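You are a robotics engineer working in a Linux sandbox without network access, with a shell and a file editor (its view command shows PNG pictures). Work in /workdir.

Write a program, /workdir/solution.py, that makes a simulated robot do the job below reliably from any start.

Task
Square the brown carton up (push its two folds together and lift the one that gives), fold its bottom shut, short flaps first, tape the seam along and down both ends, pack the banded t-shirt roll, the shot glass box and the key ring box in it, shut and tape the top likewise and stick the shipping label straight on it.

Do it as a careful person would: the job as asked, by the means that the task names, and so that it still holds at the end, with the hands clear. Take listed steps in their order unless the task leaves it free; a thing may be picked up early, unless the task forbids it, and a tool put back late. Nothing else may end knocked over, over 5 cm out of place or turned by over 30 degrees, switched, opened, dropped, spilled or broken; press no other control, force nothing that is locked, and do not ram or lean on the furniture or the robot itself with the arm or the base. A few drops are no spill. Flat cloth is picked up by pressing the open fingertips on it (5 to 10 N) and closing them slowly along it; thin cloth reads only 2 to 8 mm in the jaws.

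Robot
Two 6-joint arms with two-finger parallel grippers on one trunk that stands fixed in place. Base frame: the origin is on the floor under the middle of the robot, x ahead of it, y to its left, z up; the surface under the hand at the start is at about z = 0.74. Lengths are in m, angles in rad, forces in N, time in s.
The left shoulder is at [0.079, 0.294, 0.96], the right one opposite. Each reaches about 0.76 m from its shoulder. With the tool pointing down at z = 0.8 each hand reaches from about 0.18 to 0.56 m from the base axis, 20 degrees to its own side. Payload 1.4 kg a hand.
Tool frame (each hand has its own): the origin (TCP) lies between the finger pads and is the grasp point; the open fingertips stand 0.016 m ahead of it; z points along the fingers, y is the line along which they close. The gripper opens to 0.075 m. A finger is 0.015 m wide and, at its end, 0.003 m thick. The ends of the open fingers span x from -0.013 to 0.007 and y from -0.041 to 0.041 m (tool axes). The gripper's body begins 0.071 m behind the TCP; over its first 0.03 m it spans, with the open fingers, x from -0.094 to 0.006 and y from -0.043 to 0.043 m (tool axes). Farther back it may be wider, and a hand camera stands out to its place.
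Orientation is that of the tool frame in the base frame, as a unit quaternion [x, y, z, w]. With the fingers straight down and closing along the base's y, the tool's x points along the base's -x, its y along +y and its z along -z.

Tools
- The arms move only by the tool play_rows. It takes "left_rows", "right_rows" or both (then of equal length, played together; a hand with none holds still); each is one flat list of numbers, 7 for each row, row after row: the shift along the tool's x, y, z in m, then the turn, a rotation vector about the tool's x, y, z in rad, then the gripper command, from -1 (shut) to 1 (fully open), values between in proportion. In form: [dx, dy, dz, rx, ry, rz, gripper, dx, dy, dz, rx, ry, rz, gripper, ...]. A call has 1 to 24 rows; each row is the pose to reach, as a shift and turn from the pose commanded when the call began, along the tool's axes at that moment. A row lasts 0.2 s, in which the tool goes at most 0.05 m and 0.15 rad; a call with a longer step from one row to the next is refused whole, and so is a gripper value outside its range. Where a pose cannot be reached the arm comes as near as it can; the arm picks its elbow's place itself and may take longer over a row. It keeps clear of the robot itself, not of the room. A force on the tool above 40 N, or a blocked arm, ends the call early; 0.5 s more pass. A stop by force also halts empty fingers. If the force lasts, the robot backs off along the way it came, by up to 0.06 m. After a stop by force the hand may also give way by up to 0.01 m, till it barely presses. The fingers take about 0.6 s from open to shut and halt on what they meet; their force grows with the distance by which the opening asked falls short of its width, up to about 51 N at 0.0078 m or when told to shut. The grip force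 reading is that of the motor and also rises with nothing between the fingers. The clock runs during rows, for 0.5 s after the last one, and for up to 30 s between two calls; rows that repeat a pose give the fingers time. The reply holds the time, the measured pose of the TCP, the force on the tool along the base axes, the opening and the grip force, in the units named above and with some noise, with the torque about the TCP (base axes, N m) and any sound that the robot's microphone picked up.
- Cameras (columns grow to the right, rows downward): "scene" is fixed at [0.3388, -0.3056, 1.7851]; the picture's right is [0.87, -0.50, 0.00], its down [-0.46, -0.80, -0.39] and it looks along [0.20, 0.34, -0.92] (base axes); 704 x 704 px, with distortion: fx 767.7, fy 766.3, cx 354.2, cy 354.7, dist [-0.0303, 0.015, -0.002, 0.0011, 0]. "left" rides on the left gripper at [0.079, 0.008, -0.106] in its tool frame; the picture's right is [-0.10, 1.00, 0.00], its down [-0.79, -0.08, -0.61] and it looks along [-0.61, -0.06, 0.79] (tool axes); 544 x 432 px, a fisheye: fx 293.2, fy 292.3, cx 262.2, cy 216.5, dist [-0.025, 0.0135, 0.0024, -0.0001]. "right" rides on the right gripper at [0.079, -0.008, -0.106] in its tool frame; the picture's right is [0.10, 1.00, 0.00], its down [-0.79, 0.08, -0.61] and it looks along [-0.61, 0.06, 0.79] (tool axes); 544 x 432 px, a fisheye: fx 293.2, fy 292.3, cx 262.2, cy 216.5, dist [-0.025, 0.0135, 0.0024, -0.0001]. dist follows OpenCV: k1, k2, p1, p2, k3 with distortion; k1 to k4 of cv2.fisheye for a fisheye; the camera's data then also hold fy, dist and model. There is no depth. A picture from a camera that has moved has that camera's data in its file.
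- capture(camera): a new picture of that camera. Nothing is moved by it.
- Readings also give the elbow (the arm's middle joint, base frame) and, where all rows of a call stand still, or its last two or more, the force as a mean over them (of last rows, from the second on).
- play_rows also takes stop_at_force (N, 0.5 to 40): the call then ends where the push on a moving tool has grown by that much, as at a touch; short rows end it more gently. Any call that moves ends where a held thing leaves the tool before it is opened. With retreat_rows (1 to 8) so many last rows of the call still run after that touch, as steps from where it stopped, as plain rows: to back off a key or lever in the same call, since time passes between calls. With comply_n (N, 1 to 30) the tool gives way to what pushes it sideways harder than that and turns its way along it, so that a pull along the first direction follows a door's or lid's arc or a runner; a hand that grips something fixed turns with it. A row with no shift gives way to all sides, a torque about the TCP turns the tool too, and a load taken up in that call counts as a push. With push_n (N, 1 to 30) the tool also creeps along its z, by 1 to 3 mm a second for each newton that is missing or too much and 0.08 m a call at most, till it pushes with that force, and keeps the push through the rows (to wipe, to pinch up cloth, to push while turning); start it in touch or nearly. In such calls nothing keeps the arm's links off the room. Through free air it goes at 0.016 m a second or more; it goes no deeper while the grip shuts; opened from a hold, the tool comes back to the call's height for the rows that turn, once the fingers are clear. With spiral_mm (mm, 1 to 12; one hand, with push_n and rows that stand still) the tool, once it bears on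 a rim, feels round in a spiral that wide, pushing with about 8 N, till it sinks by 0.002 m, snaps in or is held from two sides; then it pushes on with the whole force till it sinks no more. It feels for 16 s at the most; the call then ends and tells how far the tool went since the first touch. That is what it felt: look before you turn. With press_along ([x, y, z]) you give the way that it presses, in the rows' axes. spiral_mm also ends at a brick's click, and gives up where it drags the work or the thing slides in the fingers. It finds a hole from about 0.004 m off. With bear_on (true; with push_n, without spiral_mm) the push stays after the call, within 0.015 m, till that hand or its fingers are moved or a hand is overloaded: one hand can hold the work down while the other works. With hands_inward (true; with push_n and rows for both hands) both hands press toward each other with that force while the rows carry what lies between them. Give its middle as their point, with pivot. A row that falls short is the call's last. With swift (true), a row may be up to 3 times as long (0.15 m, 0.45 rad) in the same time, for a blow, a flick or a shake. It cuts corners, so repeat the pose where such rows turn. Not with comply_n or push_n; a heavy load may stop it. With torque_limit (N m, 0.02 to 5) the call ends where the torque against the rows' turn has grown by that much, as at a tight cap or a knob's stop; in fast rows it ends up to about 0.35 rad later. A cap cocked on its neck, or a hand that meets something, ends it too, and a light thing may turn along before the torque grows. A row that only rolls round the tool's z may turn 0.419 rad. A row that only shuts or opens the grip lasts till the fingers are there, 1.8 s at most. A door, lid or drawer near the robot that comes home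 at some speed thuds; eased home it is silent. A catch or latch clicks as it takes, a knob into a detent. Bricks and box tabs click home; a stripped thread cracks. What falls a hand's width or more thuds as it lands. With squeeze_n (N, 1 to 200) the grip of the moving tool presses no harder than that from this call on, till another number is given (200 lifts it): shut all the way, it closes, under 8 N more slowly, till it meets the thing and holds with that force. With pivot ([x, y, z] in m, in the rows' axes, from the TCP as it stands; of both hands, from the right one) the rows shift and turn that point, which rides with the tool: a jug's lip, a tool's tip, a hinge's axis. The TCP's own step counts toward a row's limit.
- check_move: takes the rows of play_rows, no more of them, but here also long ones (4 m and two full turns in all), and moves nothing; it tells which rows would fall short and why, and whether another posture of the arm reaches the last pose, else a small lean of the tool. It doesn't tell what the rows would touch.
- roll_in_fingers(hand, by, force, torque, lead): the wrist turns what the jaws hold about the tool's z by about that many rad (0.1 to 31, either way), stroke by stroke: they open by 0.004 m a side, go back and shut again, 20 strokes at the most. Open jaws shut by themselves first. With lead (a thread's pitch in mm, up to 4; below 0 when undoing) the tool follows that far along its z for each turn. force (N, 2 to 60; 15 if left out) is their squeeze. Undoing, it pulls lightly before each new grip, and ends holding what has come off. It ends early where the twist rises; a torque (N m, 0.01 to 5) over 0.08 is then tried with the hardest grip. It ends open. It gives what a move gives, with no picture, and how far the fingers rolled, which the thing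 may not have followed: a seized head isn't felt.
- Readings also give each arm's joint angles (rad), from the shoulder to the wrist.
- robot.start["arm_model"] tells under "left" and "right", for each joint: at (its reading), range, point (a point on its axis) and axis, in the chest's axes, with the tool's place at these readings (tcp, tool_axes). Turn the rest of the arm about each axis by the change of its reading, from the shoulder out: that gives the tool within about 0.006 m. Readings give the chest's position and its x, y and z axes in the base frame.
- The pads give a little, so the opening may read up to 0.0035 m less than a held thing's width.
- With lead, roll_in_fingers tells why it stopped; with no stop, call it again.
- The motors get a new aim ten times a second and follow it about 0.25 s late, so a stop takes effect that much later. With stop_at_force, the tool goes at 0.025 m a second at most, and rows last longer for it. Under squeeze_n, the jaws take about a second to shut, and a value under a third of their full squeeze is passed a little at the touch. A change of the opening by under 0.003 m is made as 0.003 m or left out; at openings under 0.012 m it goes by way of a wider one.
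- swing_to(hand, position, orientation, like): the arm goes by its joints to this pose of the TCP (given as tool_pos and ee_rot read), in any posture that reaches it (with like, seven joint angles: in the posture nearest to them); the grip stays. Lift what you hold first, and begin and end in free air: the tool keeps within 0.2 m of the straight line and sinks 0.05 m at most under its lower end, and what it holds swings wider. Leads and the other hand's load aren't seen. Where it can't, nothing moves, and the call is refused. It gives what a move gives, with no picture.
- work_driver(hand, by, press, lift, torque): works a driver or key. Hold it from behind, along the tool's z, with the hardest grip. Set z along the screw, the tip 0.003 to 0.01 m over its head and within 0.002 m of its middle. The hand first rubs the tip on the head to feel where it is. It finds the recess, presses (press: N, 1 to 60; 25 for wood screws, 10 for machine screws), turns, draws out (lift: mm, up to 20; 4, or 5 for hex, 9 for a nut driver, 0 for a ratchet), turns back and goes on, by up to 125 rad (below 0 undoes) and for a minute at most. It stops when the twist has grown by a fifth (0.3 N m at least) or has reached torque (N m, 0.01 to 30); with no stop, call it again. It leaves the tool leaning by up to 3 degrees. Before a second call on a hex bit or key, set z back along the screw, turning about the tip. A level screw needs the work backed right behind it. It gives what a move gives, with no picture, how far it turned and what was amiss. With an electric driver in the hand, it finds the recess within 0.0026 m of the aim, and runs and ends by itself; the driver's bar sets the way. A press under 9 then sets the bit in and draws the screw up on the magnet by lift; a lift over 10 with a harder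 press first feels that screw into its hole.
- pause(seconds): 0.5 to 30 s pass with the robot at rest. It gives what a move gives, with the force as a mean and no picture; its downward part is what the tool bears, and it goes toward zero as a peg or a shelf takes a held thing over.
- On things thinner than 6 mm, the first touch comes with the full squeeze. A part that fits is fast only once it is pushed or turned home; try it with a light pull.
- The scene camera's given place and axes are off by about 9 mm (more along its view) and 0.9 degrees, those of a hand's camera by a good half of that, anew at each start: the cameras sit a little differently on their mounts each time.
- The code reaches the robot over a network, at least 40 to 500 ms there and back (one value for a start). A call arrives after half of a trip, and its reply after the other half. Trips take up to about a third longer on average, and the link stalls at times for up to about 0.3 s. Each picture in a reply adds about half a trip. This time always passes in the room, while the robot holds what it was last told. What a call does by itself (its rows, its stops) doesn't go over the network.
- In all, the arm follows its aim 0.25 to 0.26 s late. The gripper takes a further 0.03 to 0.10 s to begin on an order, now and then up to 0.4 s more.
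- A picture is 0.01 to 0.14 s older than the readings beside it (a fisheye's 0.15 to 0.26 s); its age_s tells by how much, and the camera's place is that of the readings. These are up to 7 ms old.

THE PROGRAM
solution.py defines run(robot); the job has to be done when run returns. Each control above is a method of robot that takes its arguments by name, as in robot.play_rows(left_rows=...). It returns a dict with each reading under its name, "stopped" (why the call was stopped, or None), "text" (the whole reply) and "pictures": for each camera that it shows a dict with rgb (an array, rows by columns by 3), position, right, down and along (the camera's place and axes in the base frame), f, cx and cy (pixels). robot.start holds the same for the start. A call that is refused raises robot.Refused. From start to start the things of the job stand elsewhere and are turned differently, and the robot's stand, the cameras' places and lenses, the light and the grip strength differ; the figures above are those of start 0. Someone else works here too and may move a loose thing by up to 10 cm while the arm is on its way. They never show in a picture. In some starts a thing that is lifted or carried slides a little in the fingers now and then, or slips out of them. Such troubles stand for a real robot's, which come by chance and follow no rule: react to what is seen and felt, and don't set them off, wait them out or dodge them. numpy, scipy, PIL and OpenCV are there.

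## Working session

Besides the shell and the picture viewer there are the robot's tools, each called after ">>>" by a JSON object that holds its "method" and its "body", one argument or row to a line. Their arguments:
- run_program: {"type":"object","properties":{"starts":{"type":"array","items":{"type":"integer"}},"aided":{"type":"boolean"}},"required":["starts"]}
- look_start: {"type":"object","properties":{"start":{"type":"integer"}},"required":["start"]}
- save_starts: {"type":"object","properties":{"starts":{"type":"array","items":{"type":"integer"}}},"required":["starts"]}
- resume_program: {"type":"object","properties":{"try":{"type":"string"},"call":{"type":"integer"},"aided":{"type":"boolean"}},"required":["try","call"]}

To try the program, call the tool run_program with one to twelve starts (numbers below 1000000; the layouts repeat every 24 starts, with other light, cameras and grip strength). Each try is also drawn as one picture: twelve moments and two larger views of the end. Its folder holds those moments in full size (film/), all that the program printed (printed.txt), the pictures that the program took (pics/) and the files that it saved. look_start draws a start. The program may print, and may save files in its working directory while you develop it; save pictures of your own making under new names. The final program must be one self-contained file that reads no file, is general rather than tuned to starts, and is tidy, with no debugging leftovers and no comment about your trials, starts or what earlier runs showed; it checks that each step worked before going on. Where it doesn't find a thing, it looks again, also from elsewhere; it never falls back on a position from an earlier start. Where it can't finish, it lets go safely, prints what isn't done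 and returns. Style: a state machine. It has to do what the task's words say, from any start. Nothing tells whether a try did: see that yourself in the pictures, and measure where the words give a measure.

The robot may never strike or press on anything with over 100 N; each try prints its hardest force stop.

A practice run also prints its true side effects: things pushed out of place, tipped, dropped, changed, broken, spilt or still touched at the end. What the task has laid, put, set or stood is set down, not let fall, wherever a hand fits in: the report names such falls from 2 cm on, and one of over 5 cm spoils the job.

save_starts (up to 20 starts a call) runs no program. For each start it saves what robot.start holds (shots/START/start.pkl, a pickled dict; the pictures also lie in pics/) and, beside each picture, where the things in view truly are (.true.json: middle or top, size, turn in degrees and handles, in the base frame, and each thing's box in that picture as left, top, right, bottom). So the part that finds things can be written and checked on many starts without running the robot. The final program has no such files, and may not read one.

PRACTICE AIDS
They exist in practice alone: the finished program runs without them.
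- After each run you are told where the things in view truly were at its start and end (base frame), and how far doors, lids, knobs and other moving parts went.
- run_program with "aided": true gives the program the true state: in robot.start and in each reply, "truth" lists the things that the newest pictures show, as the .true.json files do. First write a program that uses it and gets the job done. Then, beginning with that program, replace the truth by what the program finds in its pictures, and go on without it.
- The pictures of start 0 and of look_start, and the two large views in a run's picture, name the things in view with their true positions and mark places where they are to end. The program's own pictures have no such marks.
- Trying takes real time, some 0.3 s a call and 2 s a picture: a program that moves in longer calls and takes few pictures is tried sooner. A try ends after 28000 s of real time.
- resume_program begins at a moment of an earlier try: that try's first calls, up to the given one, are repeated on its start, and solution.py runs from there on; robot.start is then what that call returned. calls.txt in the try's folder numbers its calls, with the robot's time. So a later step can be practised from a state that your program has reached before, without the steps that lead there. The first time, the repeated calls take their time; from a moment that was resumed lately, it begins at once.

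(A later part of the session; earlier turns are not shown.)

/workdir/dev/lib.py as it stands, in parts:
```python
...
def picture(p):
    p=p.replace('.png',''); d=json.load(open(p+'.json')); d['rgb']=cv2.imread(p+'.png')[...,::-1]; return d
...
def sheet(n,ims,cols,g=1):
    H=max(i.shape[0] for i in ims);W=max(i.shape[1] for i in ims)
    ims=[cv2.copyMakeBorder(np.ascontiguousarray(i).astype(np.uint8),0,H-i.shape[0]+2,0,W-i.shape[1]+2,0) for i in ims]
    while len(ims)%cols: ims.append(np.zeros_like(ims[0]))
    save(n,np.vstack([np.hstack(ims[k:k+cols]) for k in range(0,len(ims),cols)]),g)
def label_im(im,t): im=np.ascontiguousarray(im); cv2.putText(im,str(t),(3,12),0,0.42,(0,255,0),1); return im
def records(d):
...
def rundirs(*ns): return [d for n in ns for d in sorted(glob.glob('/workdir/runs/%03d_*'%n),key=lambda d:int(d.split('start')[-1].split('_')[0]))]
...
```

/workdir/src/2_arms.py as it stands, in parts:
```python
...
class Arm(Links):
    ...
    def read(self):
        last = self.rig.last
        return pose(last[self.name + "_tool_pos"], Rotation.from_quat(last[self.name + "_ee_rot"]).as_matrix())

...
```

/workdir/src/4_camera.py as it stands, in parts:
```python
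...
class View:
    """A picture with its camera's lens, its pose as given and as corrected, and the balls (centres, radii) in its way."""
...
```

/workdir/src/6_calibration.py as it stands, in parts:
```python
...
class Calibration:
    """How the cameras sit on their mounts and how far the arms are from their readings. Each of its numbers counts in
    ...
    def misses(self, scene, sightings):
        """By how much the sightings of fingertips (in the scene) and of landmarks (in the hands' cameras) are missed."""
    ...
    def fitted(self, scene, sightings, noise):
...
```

```bash
cd /workdir; grep -n "class Eyes" -A 75 runs/069_start2/solution.py; cat dev/x_arm.py; cat tmp/v8.py; ls runs | tail -20; cat shots/0/pics/*scene*.true.json | head -c 3500
```

```text
781:class Eyes:
782-    """The three cameras, of which the scene camera is brought into line with the arms."""
783-
784-    SHOWING = ({"left": (0.33, 0.24, 0.87), "right": (0.33, -0.16, 0.87)}, {"left": (0.56, 0.26, 0.87), "right": (0.56, -0.14, 0.87)},
785-               {"left": (0.45, 0.10, 0.96), "right": (0.42, -0.22, 0.96)})
786-
787-    def __init__(self, rig):
788-        self.rig, self.correction, self.last = rig, np.eye(4), None
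789-
790-    def scene(self):
791-        centres, radii = zip(*[self.rig.arm(hand) for hand in HANDS])
792-        self.last = View(self.rig.picture("scene"), self.correction, (np.vstack(centres), np.hstack(radii) + 0.008))
793-        return self.last
794-
795-    def wrist(self, hand):
796-        fingers = self.rig.arm(hand)[0][8:22], self.rig.arm(hand)[1][8:22]
797-        centres, radii = zip(fingers, self.rig.arm(OTHER[hand]))
798-        return View(self.rig.picture(hand), blockers=(np.vstack(centres), np.hstack(radii)))
799-
800-    def hidden(self, points, balls):
801-        return self.last.hidden(points, (balls[0], balls[1] + 0.008))
802-
803-    def outside(self, points):
804-        return self.last.outside(points)
805-
806-    def showing_pose(self, bare, hand, liked):
807-        """A pose near a place that shows the shut fingers' outline against a plain, light ground."""
808-        light = np.log(bare.rgb.astype(np.float32).mean(-1) + 8)
809-        table = np.median(bare.sample(light, grid(np.linspace(0.25, 0.6, 20), np.linspace(-0.2, 0.4, 30), [TABLE])))
810-        places = liked + grid(np.arange(-0.12, 0.121, 0.02), np.arange(-0.12, 0.121, 0.02), [0])
811-        around = places[:, None] + grid(*[np.linspace(-0.04, 0.04, 13)] * 2, [0])
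812-        gloom = (np.maximum(table - 0.5 - bare.sample(light, around), 0) + ~bare.shows(around)).mean(1)
813-        costs = np.linalg.norm(places - liked, axis=1) + 2 * gloom
814-        poses, cost = [], []
815-        for k in np.argsort(costs)[:40]:
816-            sight, way = unit(places[k] - bare.eye), np.degrees(np.arctan2(*(places[k] - arm_base(hand))[1::-1]))
817-            for pitch, turn, flip in itertools.product((25, 40, 55, 70), (0, -30, 30), (1, -1)):
818-                axes = axes_zy(heading(way + turn) * cos(pitch) - UP * sin(pitch), flip * sight)
819-                poses.append(tip(places[k], axes))
820-                cost.append(costs[k] + 0.3 * (axes[:, 2] @ sight) ** 2 + 0.0005 * abs(turn) + 0.02 * (SIDE[hand] * axes[1, 0] < 0))
821-        poses = np.array(poses)
822-        lowest = Room([], np.zeros(MAP_SHAPE)).clearances(hand, solve(hand, poses)[0], hand_balls(0))[:, -1]
823-        return poses[np.argmin(cost + 5 * np.maximum(0.2 - reach(hand, poses), 0) + 20 * np.maximum(0.025 - lowest, 0))]
824-
825-    def showing_poses(self, bare):
826-        return [{hand: self.showing_pose(bare, hand, np.array(place)) for hand, place in pair.items()} for pair in self.SHOWING]
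827-
828-    def sight_fingers(self, bare, poses):
829-        view = self.scene()
830-        return [sighting for hand in poses if (sighting := find_fingertip(view, bare, self.rig.at(hand)))]
831-
832-    def calibrate(self, sightings):
833-        """Moves the scene camera as little as will bring the fingertips to the pixels where they were seen."""
834-        view, (places, pixels) = self.last, map(np.array, zip(*sightings))
835-
836-        def misses(change):
837-            view.pose = view.given @ pose(change[:3] * [0.006, 0.006, 0.012], Rotation.from_rotvec(0.009 * change[3:]).as_matrix())
838-            return (view.project(places) - pixels) / view.focal * np.linalg.norm(places - view.eye, axis=1, keepdims=True)
839-
840-        def residuals(change):
841-            off = misses(change).ravel() / 0.003
842-            return np.concatenate([off / (1 + (off / 2) ** 2) ** 0.25, change])
843-
844-        if np.sum(np.linalg.norm(misses(least_squares(residuals, np.zeros(6)).x), axis=1) < 0.01) < 4:
845-            raise Trouble("the fingertips are not seen where they can be")
846-        self.correction = inv(view.given) @ view.pose
847-
848-
849-# ---------------------------------------------------------------------------------------------------- poses for steps
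850-
851-DOWN = axes_zx(-UP, -X)
852-FLAT_SPOT, LATCH_SPOT, TAPE_SPOT = (0.41, 0.04, 90), (0.38, 0.02, 65), (0.41, 0.0, 22)
853-WORK_AREA = [box(pose(), [0.1, -0.19, 0.7], [0.62, 0.22, 0.9]), box(pose(), [0.33, -0.32, 0.7], [0.52, -0.1, 0.9])]
854-SPADE_JAWS, HOLD_JAWS = 0.05, 0.07
855-TAPE_GRIP = pose([0.045, 0, -0.004], axes_zx(-UP, X))
856-
def hand_camera(hand):
    s = SIDE[hand]; al = unit([-0.6088, -0.0606 * s, 0.791]); ri = unit([-0.1 * s, 0.995, 0.0]); ri = unit(ri - (ri @ al) * al)
    return pose([0.079, 0.008 * s, -0.106], np.column_stack([ri, np.cross(al, ri), al]))
def postures(hand, n, seed):
    dice = np.random.default_rng(seed)
    q = dice.uniform(np.maximum(JOINT_LOW + 0.15, [-0.6, -1.0, 0.6, -2, 0, -2]), np.minimum(JOINT_HIGH - 0.15, [1.3, 1.5, 2.8, 2, 3, 2]), (60000, 6))
    T = forward(hand, q)[0]; C = T @ hand_camera(hand)
    d = np.array([0.46, 0.03, 0.75]) - C[:, :3, 3]; local = np.einsum("nij,ni->nj", C[:, :3, :3], unit(d))
    clear = Room([], np.zeros(MAP_SHAPE)).clearances(hand, q, hand_balls(0.075)).min(-1)
    ok = (local @ unit([0, -0.3, 1]) > 0.9) & (clear > 0.04) & (reach(hand, T) > 0.12) & (C[:, 2, 3] > 0.97) & (T[:, 0, 3] < 0.6) & (T[:, 0, 3] > 0.22) & (T[:, 2, 3] < 1.12) & (T[:, 2, 2] < 0.1) & (SIDE[hand] * T[:, 1, 3] > -0.12)
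    q, T = q[ok], T[ok]; pick = [0]
    while len(pick) < n: pick.append(int(np.argmax(np.linalg.norm((q[:, None] - q[pick]) * [1.5, 1.5, 1.5, 1, 1, 0.6], axis=-1).min(1))))
    return T[pick]
def survey(self):
    for hand in HANDS:
        self.rest(OTHER[hand], 55)
        for k, T in enumerate(postures(hand, 26, 1)):
            try: self.travel(hand, T, 0.0, 0.015)
            except Trouble as t: note(t); continue
            if k % 4 == 0: self.rig.move(hand, [raised(T, 0.03), T])
            self.eyes.wrist(hand)
            if abs(unit(T[:3, 3] - self.eyes.last.eye) @ T[:3, 1]) > 0.8: self.eyes.scene()
        self.rest(hand, 55)
    self.eyes.scene()
Job.survey = survey
exec(open('/workdir/dev/lib.py').read())
def data(d):
    R=[r for r in records(d) if r['kind']=='view']; bare=view_of(R[0])
    places={n:find_thing(bare,n) for n in LOOKS}; sp=FLAT_LOOK.find(bare,(0.25,-0.15),(0.6,0.3))[0]; places['flat']=level(sp[0],sp[1],TABLE,sp[2])
    tips=[];views=[]
    for r in R[1:]:
        v=view_of(r)
        if r['camera']!='scene': views.append((SIDE[r['camera']],r['at'][r['camera']],v)); continue
        for h in HANDS:
            T=r['at'][h]
            if r['opening'][h]<0.005 and T[0,3]>0.25 and abs(unit(T[:3,3]-v.eye)@T[:3,1])>0.8 and not v.outside(T[:3,3],40):
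                f=find_fingertip(v,bare,T)
                if f is not None: tips.append((SIDE[h],T,v,None,[f]))
    return R,bare,places,tips,views
if __name__=='__main__':
  for d in rundirs(69):
    s=d.split('start')[1]; R,bare,places,tips,views=data(d); t0=time.time()
    fit,S=calibrated(bare,places,tips,views); m=np.linalg.norm(fit.misses(bare,S),axis=1)*1000
    print(s,len(tips),len(m),'tips',np.round(m[:len(tips)],1),'marks pct',np.percentile(m[len(tips):],[25,50,75,90,97]),'%.0fs'%(time.time()-t0))
    for side,o in ((1,6),(-1,21)): n=fit.numbers[o:o+15]; print('   mount',np.round(n[:6],1),'off',np.round(np.degrees(fit.links[side].offsets),1),'base',np.round(n[12:]*3,1))
    T={t['name']:t for t in json.load(open('shots/%s/pics/000_scene.true.json'%s))['things']}; fit.correct(bare)
    print('   scene',np.round(fit.numbers[:6],1),[np.round(1000*(find_thing(bare,n)-true_thing(T,n))[:2,3],1) for n in (*GOODS,LABEL)])
    for x in S: x[2].tones=None; x[2].rgb=x[2].rgb[:,:,:0]
    bare.tones=None
    pickle.dump((fit.numbers,vars(bare),[(a,b,vars(c),d_,e) for a,b,c,d_,e in S]),open('tmp/cal_%s.pkl'%s,'wb'))
062_start14
063_start14
064_start14
065_start14
067_start14
068_start0
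068_start1
068_start10
068_start11
068_start2
068_start3
068_start4
068_start5
068_start6
068_start7
068_start8
068_start9
069_start10
069_start2
069_start6
{"time_s": 0.0, "things": [{"name": "banded t-shirt roll", "centre": [0.368, 0.309, 0.76], "size": [0.15, 0.054, 0.04], "yaw": 27.0, "tilt": 0, "foot_top_z": [0.74, 0.78], "box": [119, 255, 181, 324]}, {"name": "brown carton inside", "top": [0.519, 0.143, 0.818], "size": [0.198, 0.138], "yaw": -118.0}, {"name": "shot glass box", "centre": [0.532, -0.226, 0.762], "size": [0.088, 0.045, 0.045], "yaw": -144.0, "tilt": 0, "foot_top_z": [0.74, 0.785], "box": [416, 498, 477, 580]}, {"name": "key ring box", "centre": [0.298, -0.115, 0.753], "size": [0.09, 0.05, 0.026], "yaw": 166.0, "tilt": 0, "foot_top_z": [0.74, 0.766], "box": [209, 524, 287, 581]}, {"name": "shipping label", "centre": [0.698, -0.099, 0.815], "size": [0.076, 0.114, 0.0], "yaw": -119.0, "tilt": 0, "foot_top_z": [0.814, 0.816], "box": [462, 360, 553, 415]}, {"name": "brown carton front bottom flap", "centre": [0.48, 0.164, 0.742], "handles": [[0.47, 0.208, 0.742]], "moves": "turns", "axis": [0.47, 0.89, 0.0], "pivot": [0.514, 0.146, 0.742], "now": 0.0, "shut_open": [90.0, 0.0], "box": [250, 265, 301, 353]}, {"name": "brown carton left bottom flap", "centre": [0.498, 0.189, 0.748], "handles": [[0.46, 0.181, 0.749]], "moves": "turns", "axis": [-0.47, -0.88, 0.03], "pivot": [0.531, 0.171, 0.748], "now": 0.0, "shut_open": [90.0, 0.0], "box": [251, 263, 304, 350]}, {"name": "silicone wrap", "centre": [0.472, -0.398, 0.772], "size": [0.052, 0.051, 0.064], "yaw": -90.0, "tilt": 0, "foot_top_z": [0.74, 0.804], "box": [455, 664, 506, 710]}, {"name": "brown carton back bottom flap", "centre": [0.41, 0.031, 0.751], "handles": [[0.368, 0.015, 0.751]], "moves": "turns",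 "axis": [-0.47, -0.89, 0.0], "pivot": [0.444, 0.013, 0.751], "now": 0.0, "shut_open": [90.0, 0.0], "box": [245, 351, 301, 493]}, {"name": "silicone wrap", "centre": [0.472, -0.315, 0.772], "size": [0.052, 0.051, 0.064], "yaw": -90.0, "tilt": 0, "foot_top_z": [0.74, 0.804], "box": [420, 601, 468, 648]}, {"name": "brown carton right bottom flap", "centre": [0.4, 0.003, 0.744], "handles": [[0.385, 0.038, 0.744]], "moves": "turns", "axis": [0.47, 0.88, -0.03], "pivot": [0.434, -0.015, 0.744], "now": -0.0, "shut_open": [90.0, 0.0], "box": [248, 492, 300, 494]}, {"name": "brown carton left wall", "centre": [0.573, 0.149, 0.748], "moves": "turns", "axis": [-0.89, 0.47, 0.0], "pivot": [0.538, 0.083, 0.749], "now": 2.0, "shut_open": [90.0, 0.0], "box": [304, 259, 370, 350]}, {"name": "brown carton back wall", "centre": [0.489, -0.01, 0.751], "moves": "turns", "axis": [-0.89, 0.47, 0.0], "pivot": [0.44, -0.103, 0.749], "now": 178.0, "shut_open": [90.0, 0.0], "box": [300, 348, 378, 496]}, {"name": "silicone wrap", "centre": [0.555, -0.398, 0.772], "size": [0.052, 0.051, 0.064], "yaw": -90.0, "tilt": 0, "foot_top_z": [0.74, 0.804], "box": [510, 628, 565, 675]}, {"name": "oven rack", "centre": [0.532, -0.54, 0.799], "size": [0.17, 0.17, 0.118], "yaw": -90.0, "tilt": 0, "foot_top_z": [0.74, 0.858], "box": [534, 668, 625, 710]}, {"name": "white shot glass", "centre": [0.467, -0.676, 0.78], "size": [0.038, 0.038, 0.08], "yaw": -90.0, "tilt": 0, "foot_top_z": [0.74, 0.82]}]}
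```

```bash
cd /workdir; cat > tmp/t.py <<'E'
exec(open('/workdir/dev/lib.py').read())
ims=[]
for d in rundirs(68)[:6]:
    R=[r for r in records(d) if r['kind']=='view']; ims.append(label_im(picture(R[0]['file'])['rgb'].copy(),d[-8:]))
sheet('a',ims,3)
E
python3 tmp/t.py; ls runs/068_start0 runs/068_start0/pics
```

```text
runs/068_start0:
calls.txt
ck_0000_calibrate.pkl
ck_0012_survey.pkl
film
film.png
log.txt
pics
printed.txt
solution.py
views.pkl

runs/068_start0/pics:
000_left.json
000_left.png
000_right.json
000_right.png
000_scene.json
000_scene.png
003_scene.json
003_scene.png
007_scene.json
007_scene.png
010_scene.json
010_scene.png
013_scene.json
013_scene.png
```

View /workdir/tmp/a.png

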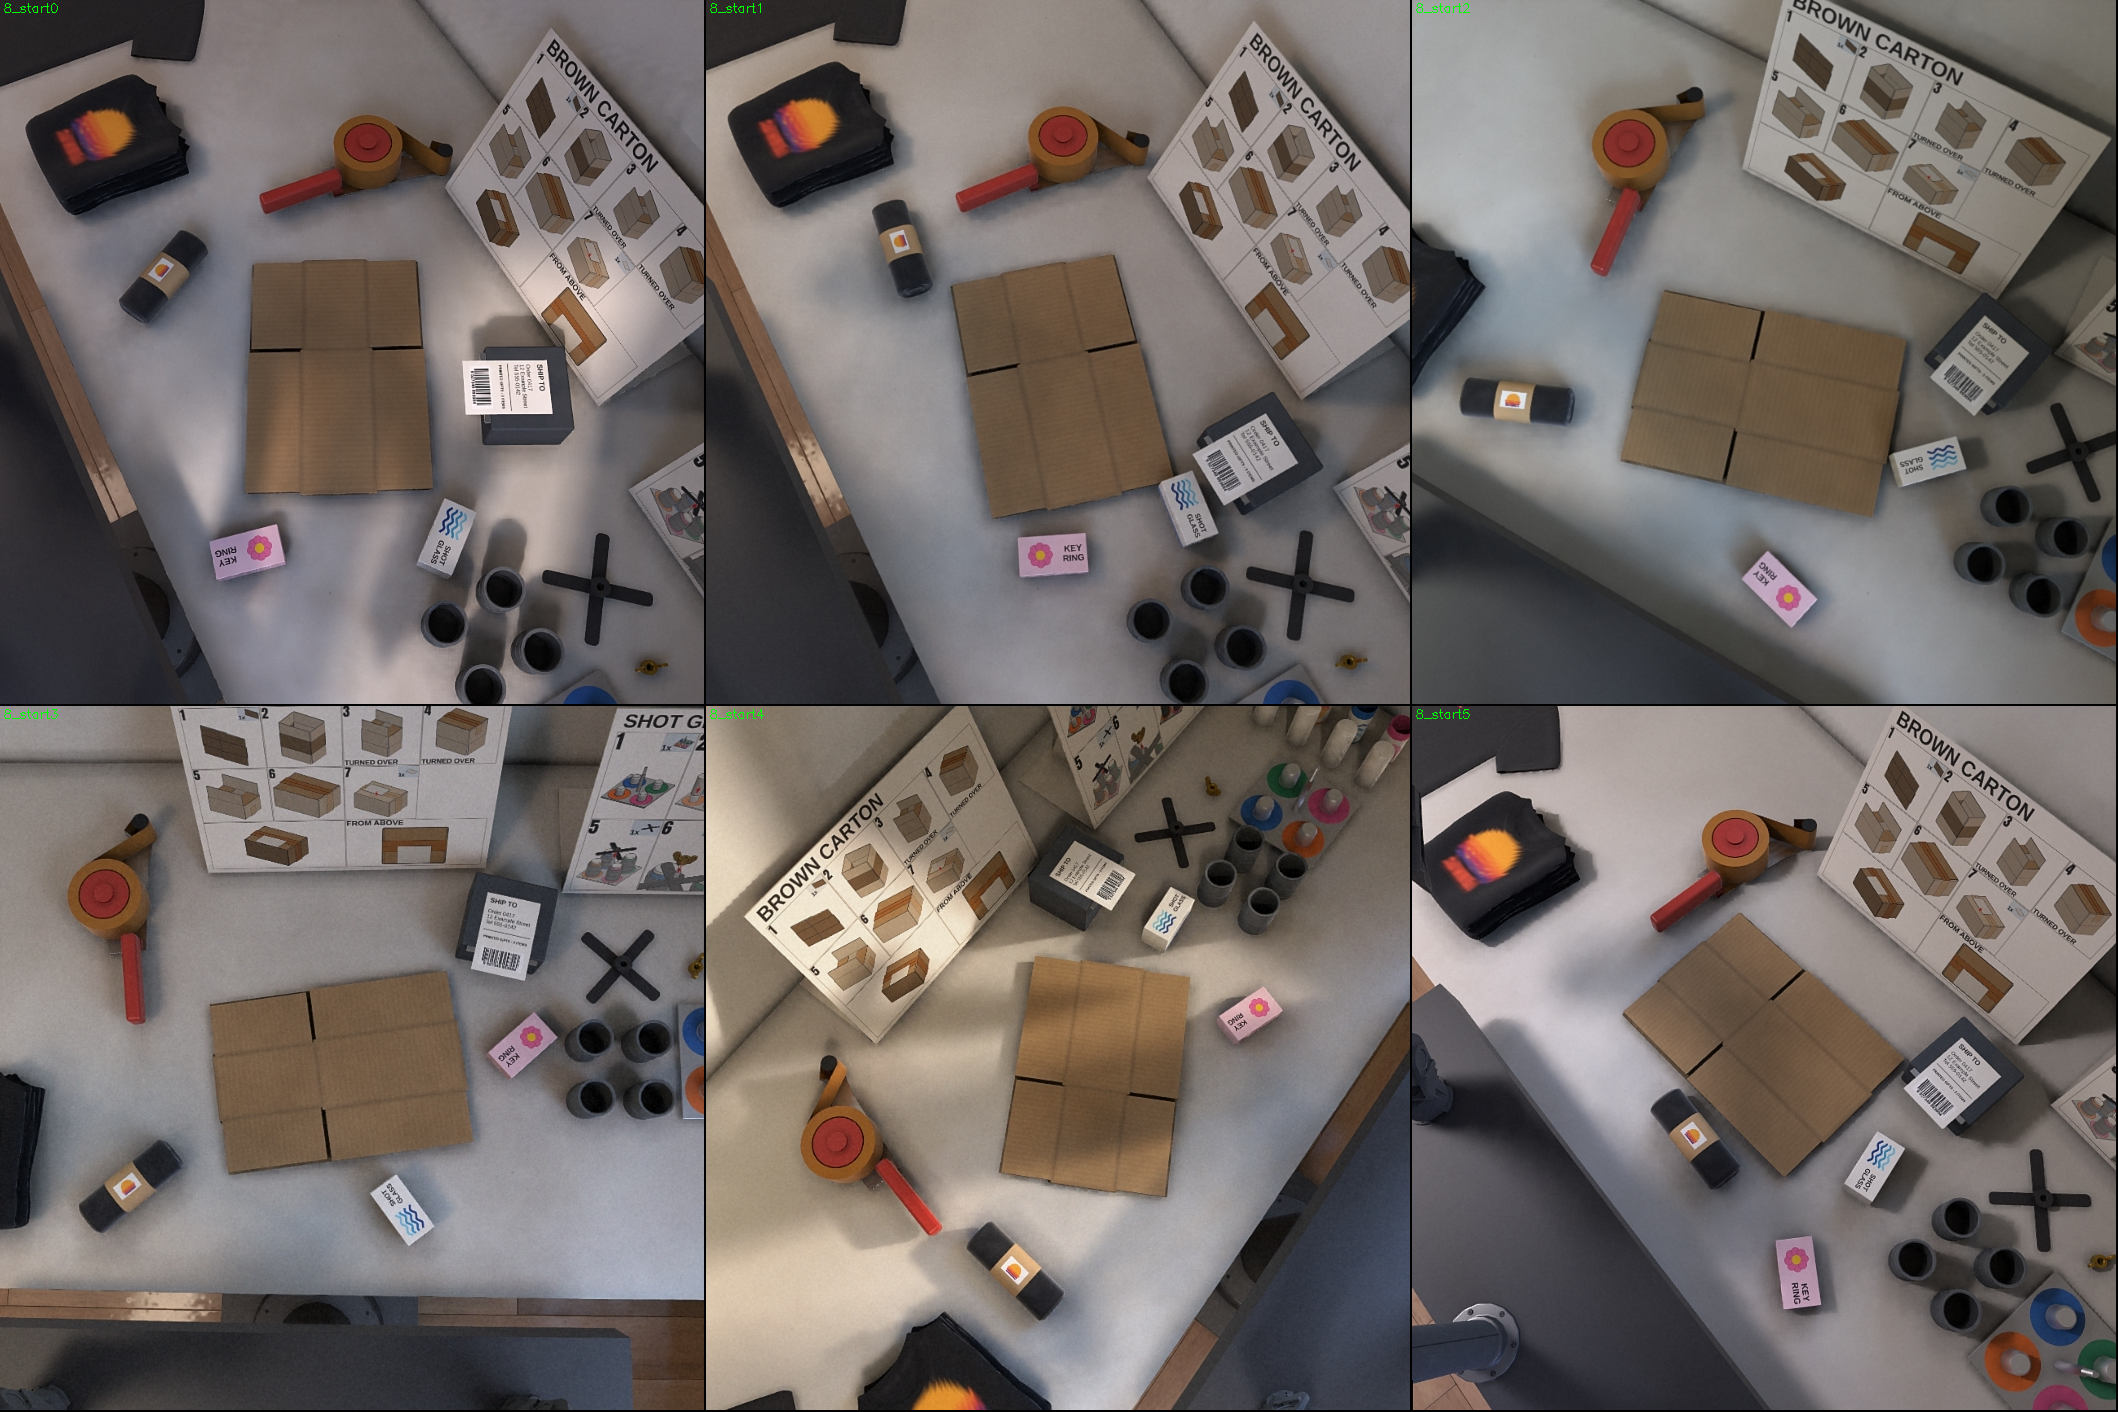

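```bash
cd /workdir; cat > tmp/t.py <<'E'
exec(open('/workdir/dev/lib.py').read())
R=[r for r in records(rundirs(68)[3]) if r['kind']=='view']; im=picture(R[0]['file'])['rgb']
a=cv2.resize(im[0:175,170:520],None,fx=4,fy=4,interpolation=cv2.INTER_CUBIC)
R=[r for r in records(rundirs(68)[2]) if r['kind']=='view']; im=picture(R[0]['file'])['rgb']
b=cv2.resize(im[0:300,325:705],None,fx=3.6,fy=3.6,interpolation=cv2.INTER_CUBIC)
sheet('a',[a,b],1)
E
python3 tmp/t.py; ls runs/065_start14; cat runs/065_start14/printed.txt | tail -5
```

```text
calls.txt
film
film.png
log.txt
pics
printed.txt
solution.py
trace.jsonl
```

View /workdir/tmp/a.png

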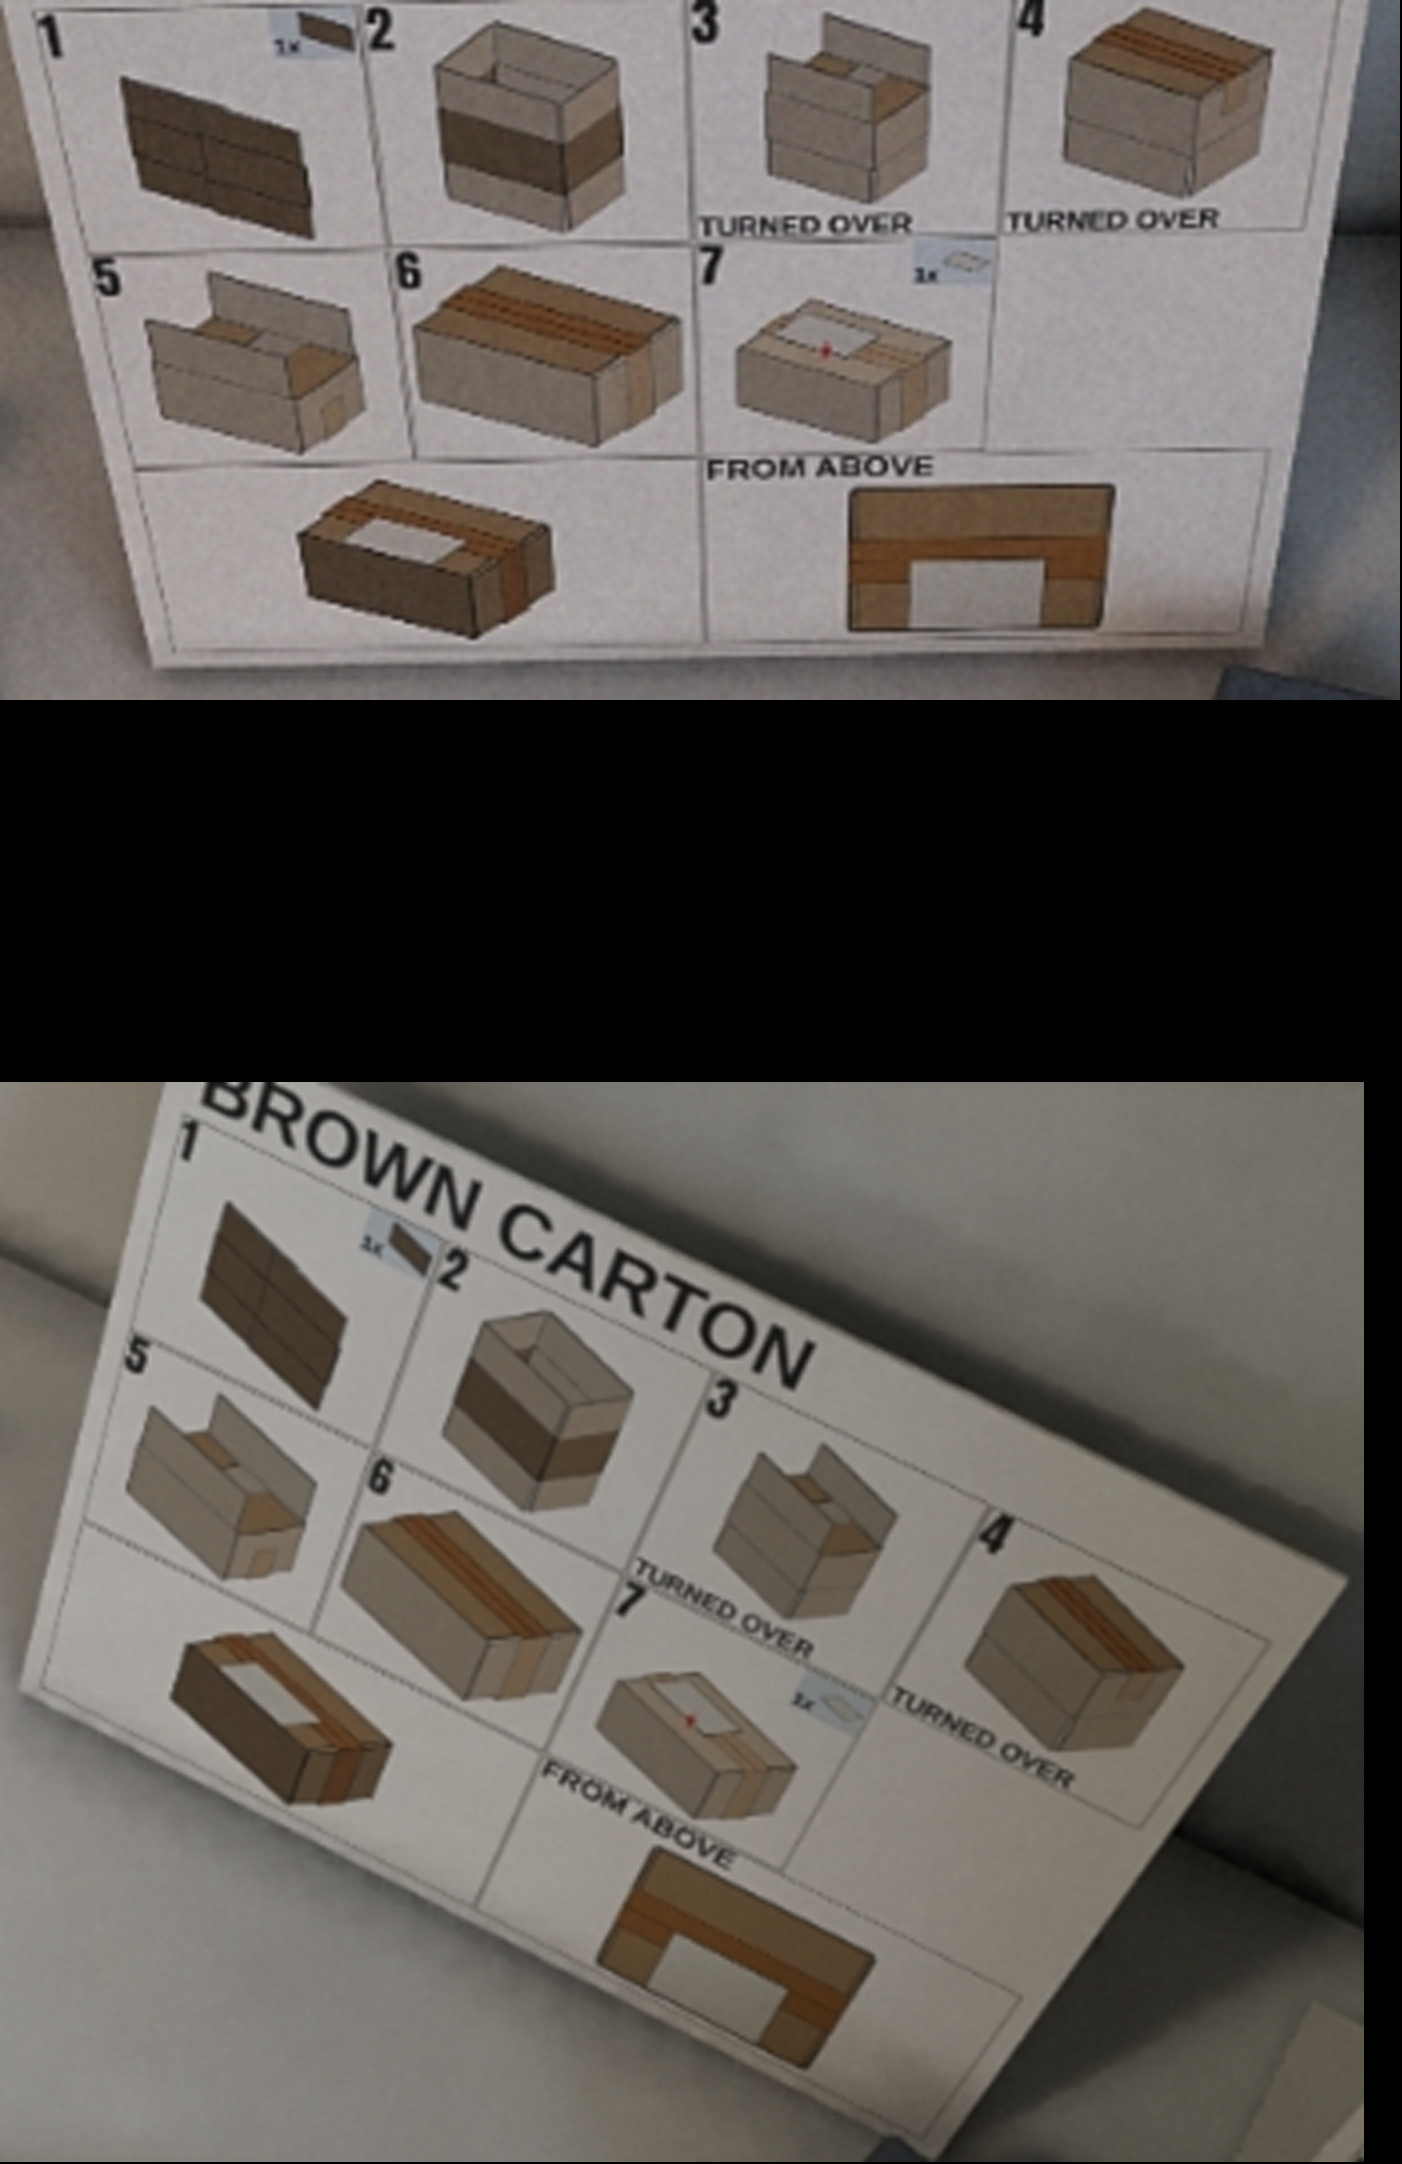

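View /workdir/runs/065_start14/film.png

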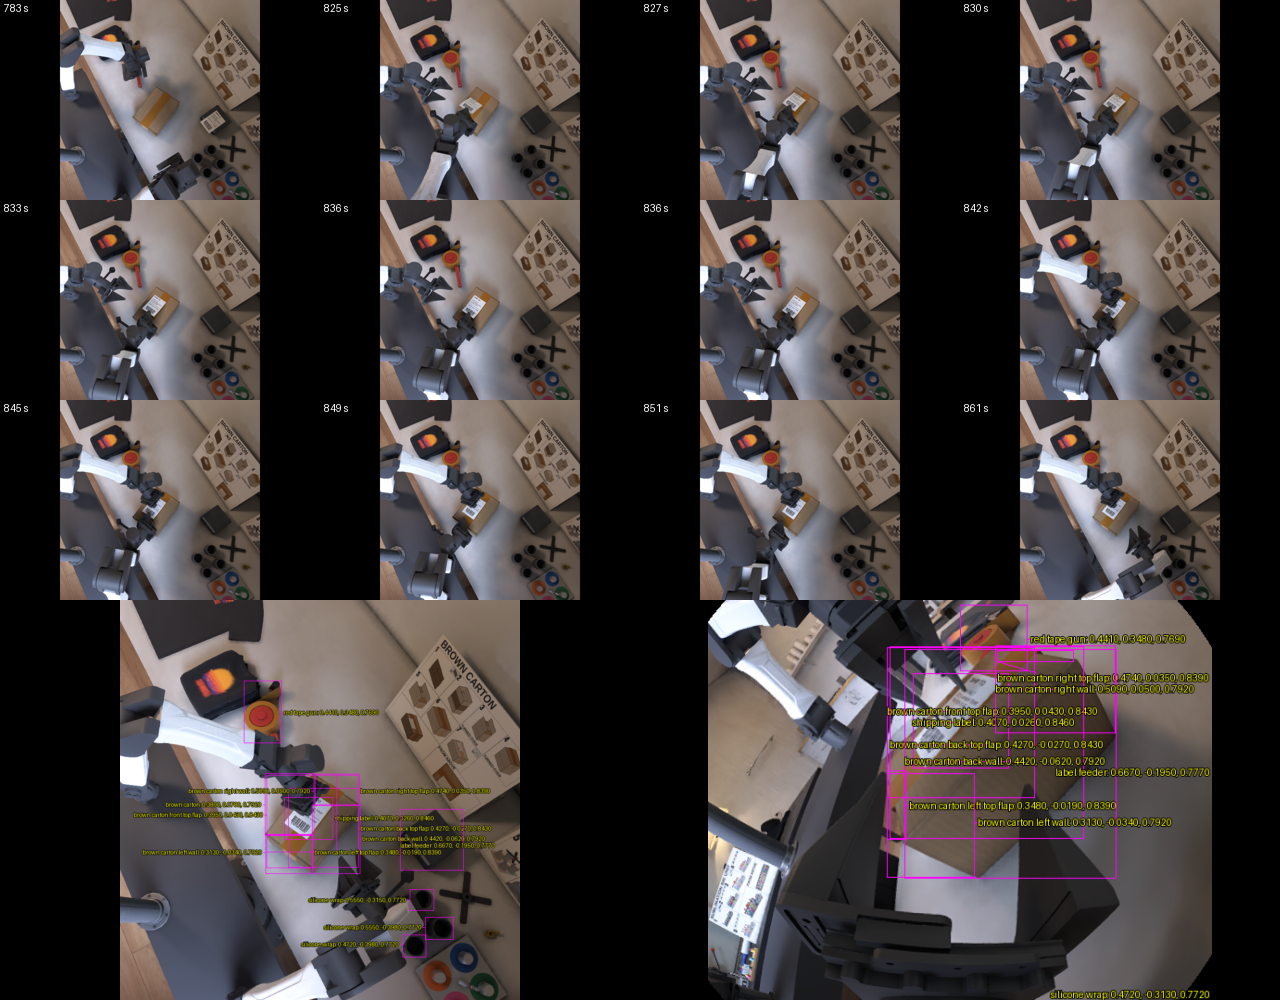

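```bash
cd /workdir; cat > tmp/c1.py <<'E'
exec(open('/workdir/dev/lib.py').read())
def load(s):
    n,b,S=pickle.load(open('tmp/cal_%s.pkl'%s,'rb'))
    def mk(d): v=View.__new__(View); vars(v).update(d); return v
    return Calibration(n),mk(b),[(a,r,mk(v),m,p) for a,r,v,m,p in S]
if __name__=='__main__':
  for s in (2,6,10):
    full,bare,S=load(s); tips=[x for x in S if x[3] is None]; hv=[x for x in S if x[3] is not None]
    print(s,len(tips),len(hv),[len(x[3]) for x in hv])
    f=Calibration().fitted(bare,hv,0.005).fitted(bare,hv,0.002)
    print('  full tips',np.round(np.linalg.norm(full.misses(bare,tips),axis=1)*1000,1))
    m=f.misses(bare,tips)*1000
    print('  no tips  ',np.round(np.linalg.norm(m,axis=1),1),[x[0] for x in tips],'median',np.median(m,0))
    print('  scene',np.round(f.numbers[:6],1))
    for side,o in ((1,6),(-1,21)): n=f.numbers[o:o+15]; print('   mount',np.round(n[:6],1),'off',np.round(np.degrees(f.links[side].offsets),1),'base',np.round(n[12:]*3,1))
E
time python3 tmp/c1.py
```

```text
2 15 52 [7, 4, 7, 10, 10, 6, 4, 4, 4, 7, 6, 4, 9, 8, 7, 9, 7, 5, 5, 5, 8, 7, 4, 6, 5, 8, 8, 5, 4, 10, 10, 7, 7, 6, 4, 4, 5, 5, 4, 8, 7, 11, 3, 4, 5, 5, 5, 5, 3, 5, 7, 5]
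  full tips [ 1.1  0.9  1.7  1.8  1.   1.2  0.8  2.   1.4  0.6  1.1  3.4  1.2  2.2 36.1]
  no tips   [ 1.2  0.6  1.6  2.2  1.4  0.6  0.7  1.9  1.4  0.9  1.8  4.2  1.8  3.  35.6] [1.0, -1.0, 1.0, -1.0, 1.0, -1.0, 1.0, 1.0, 1.0, 1.0, -1.0, -1.0, -1.0, -1.0, -1.0] median [0.78  0.665]
  scene [ 2.  -1.9  0.9  0.1 -0.9  1.3]
   mount [ 0.1 -0.2 -1.   1.2  0.7  0.6] off [ 0.   0.4  0.1  4.2 -0.9 -0.7] base [-3.8  3.8  3.3]
   mount [1.1 0.5 0.7 0.  1.2 0.7] off [-0.   0.7 -0.1 -3.9 -0.5  4.3] base [-1.  -2.3 -0.5]
6 14 52 [7, 3, 8, 11, 9, 7, 4, 6, 3, 6, 3, 4, 7, 8, 6, 7, 7, 4, 7, 6, 10, 4, 4, 3, 3, 10, 9, 5, 4, 9, 11, 10, 7, 6, 5, 8, 4, 2, 3, 7, 10, 6, 7, 7, 6, 3, 5, 6, 7, 8, 7, 6]
  full tips [ 0.5  1.   0.4  2.4  1.2  0.6  2.7  2.5  2.   0.9  2.8  1.   4.  19.8]
  no tips   [ 0.3  1.   1.   2.6  2.   1.2  3.1  3.4  3.   1.6  3.4  1.   4.7 19.4] [1.0, -1.0, 1.0, -1.0, 1.0, -1.0, 1.0, 1.0, 1.0, 1.0, 1.0, -1.0, -1.0, -1.0] median [ 0.395 -0.603]
  scene [ 0.9 -2.1  0.  -0.4 -1.8  1.5]
   mount [ 1.  -2.4 -0.3  0.7  0.9  0.4] off [-0.4  0.8  0.2 -1.4 -1.2 -0.5] base [-2.6  1.3  3.1]
   mount [-1.6 -0.2 -2.9 -1.8  0.2  0.7] off [-0.3  1.   0.1 -4.6 -0.6  4.8] base [-1.1 -3.   0.2]
10 10 52 [6, 3, 6, 10, 10, 6, 6, 5, 6, 8, 6, 5, 10, 9, 8, 9, 8, 4, 4, 5, 5, 7, 5, 6, 4, 8, 8, 3, 5, 10, 9, 6, 6, 6, 6, 5, 4, 5, 3, 6, 6, 10, 3, 3, 7, 6, 6, 5, 3, 5, 8, 5]
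  full tips [ 2.1  1.   1.   2.9  0.7 28.2  1.3  1.8 15.8  0.8]
  no tips   [ 2.7  1.   1.3  3.4  1.1 28.3  1.7  2.4 16.4  0.9] [1.0, -1.0, 1.0, 1.0, -1.0, 1.0, 1.0, -1.0, -1.0, -1.0] median [ 0.292 -1.311]
  scene [ 1.7 -0.8 -0.9 -0.5 -1.6  1.3]
   mount [-1.2 -0.1 -2.4  2.5 -0.1  0.4] off [-0.2  0.9  0.1  0.  -0.7 -2.5] base [-0.1  3.5  2.7]
   mount [ 0.4  0.2  0.   0.1 -0.  -0.1] off [-0.2  0.2  0.1  2.9  0.3  1.8] base [-2.8 -1.8 -0.3]
real	0m37.253s
user	0m40.771s
sys	0m0.120s
```

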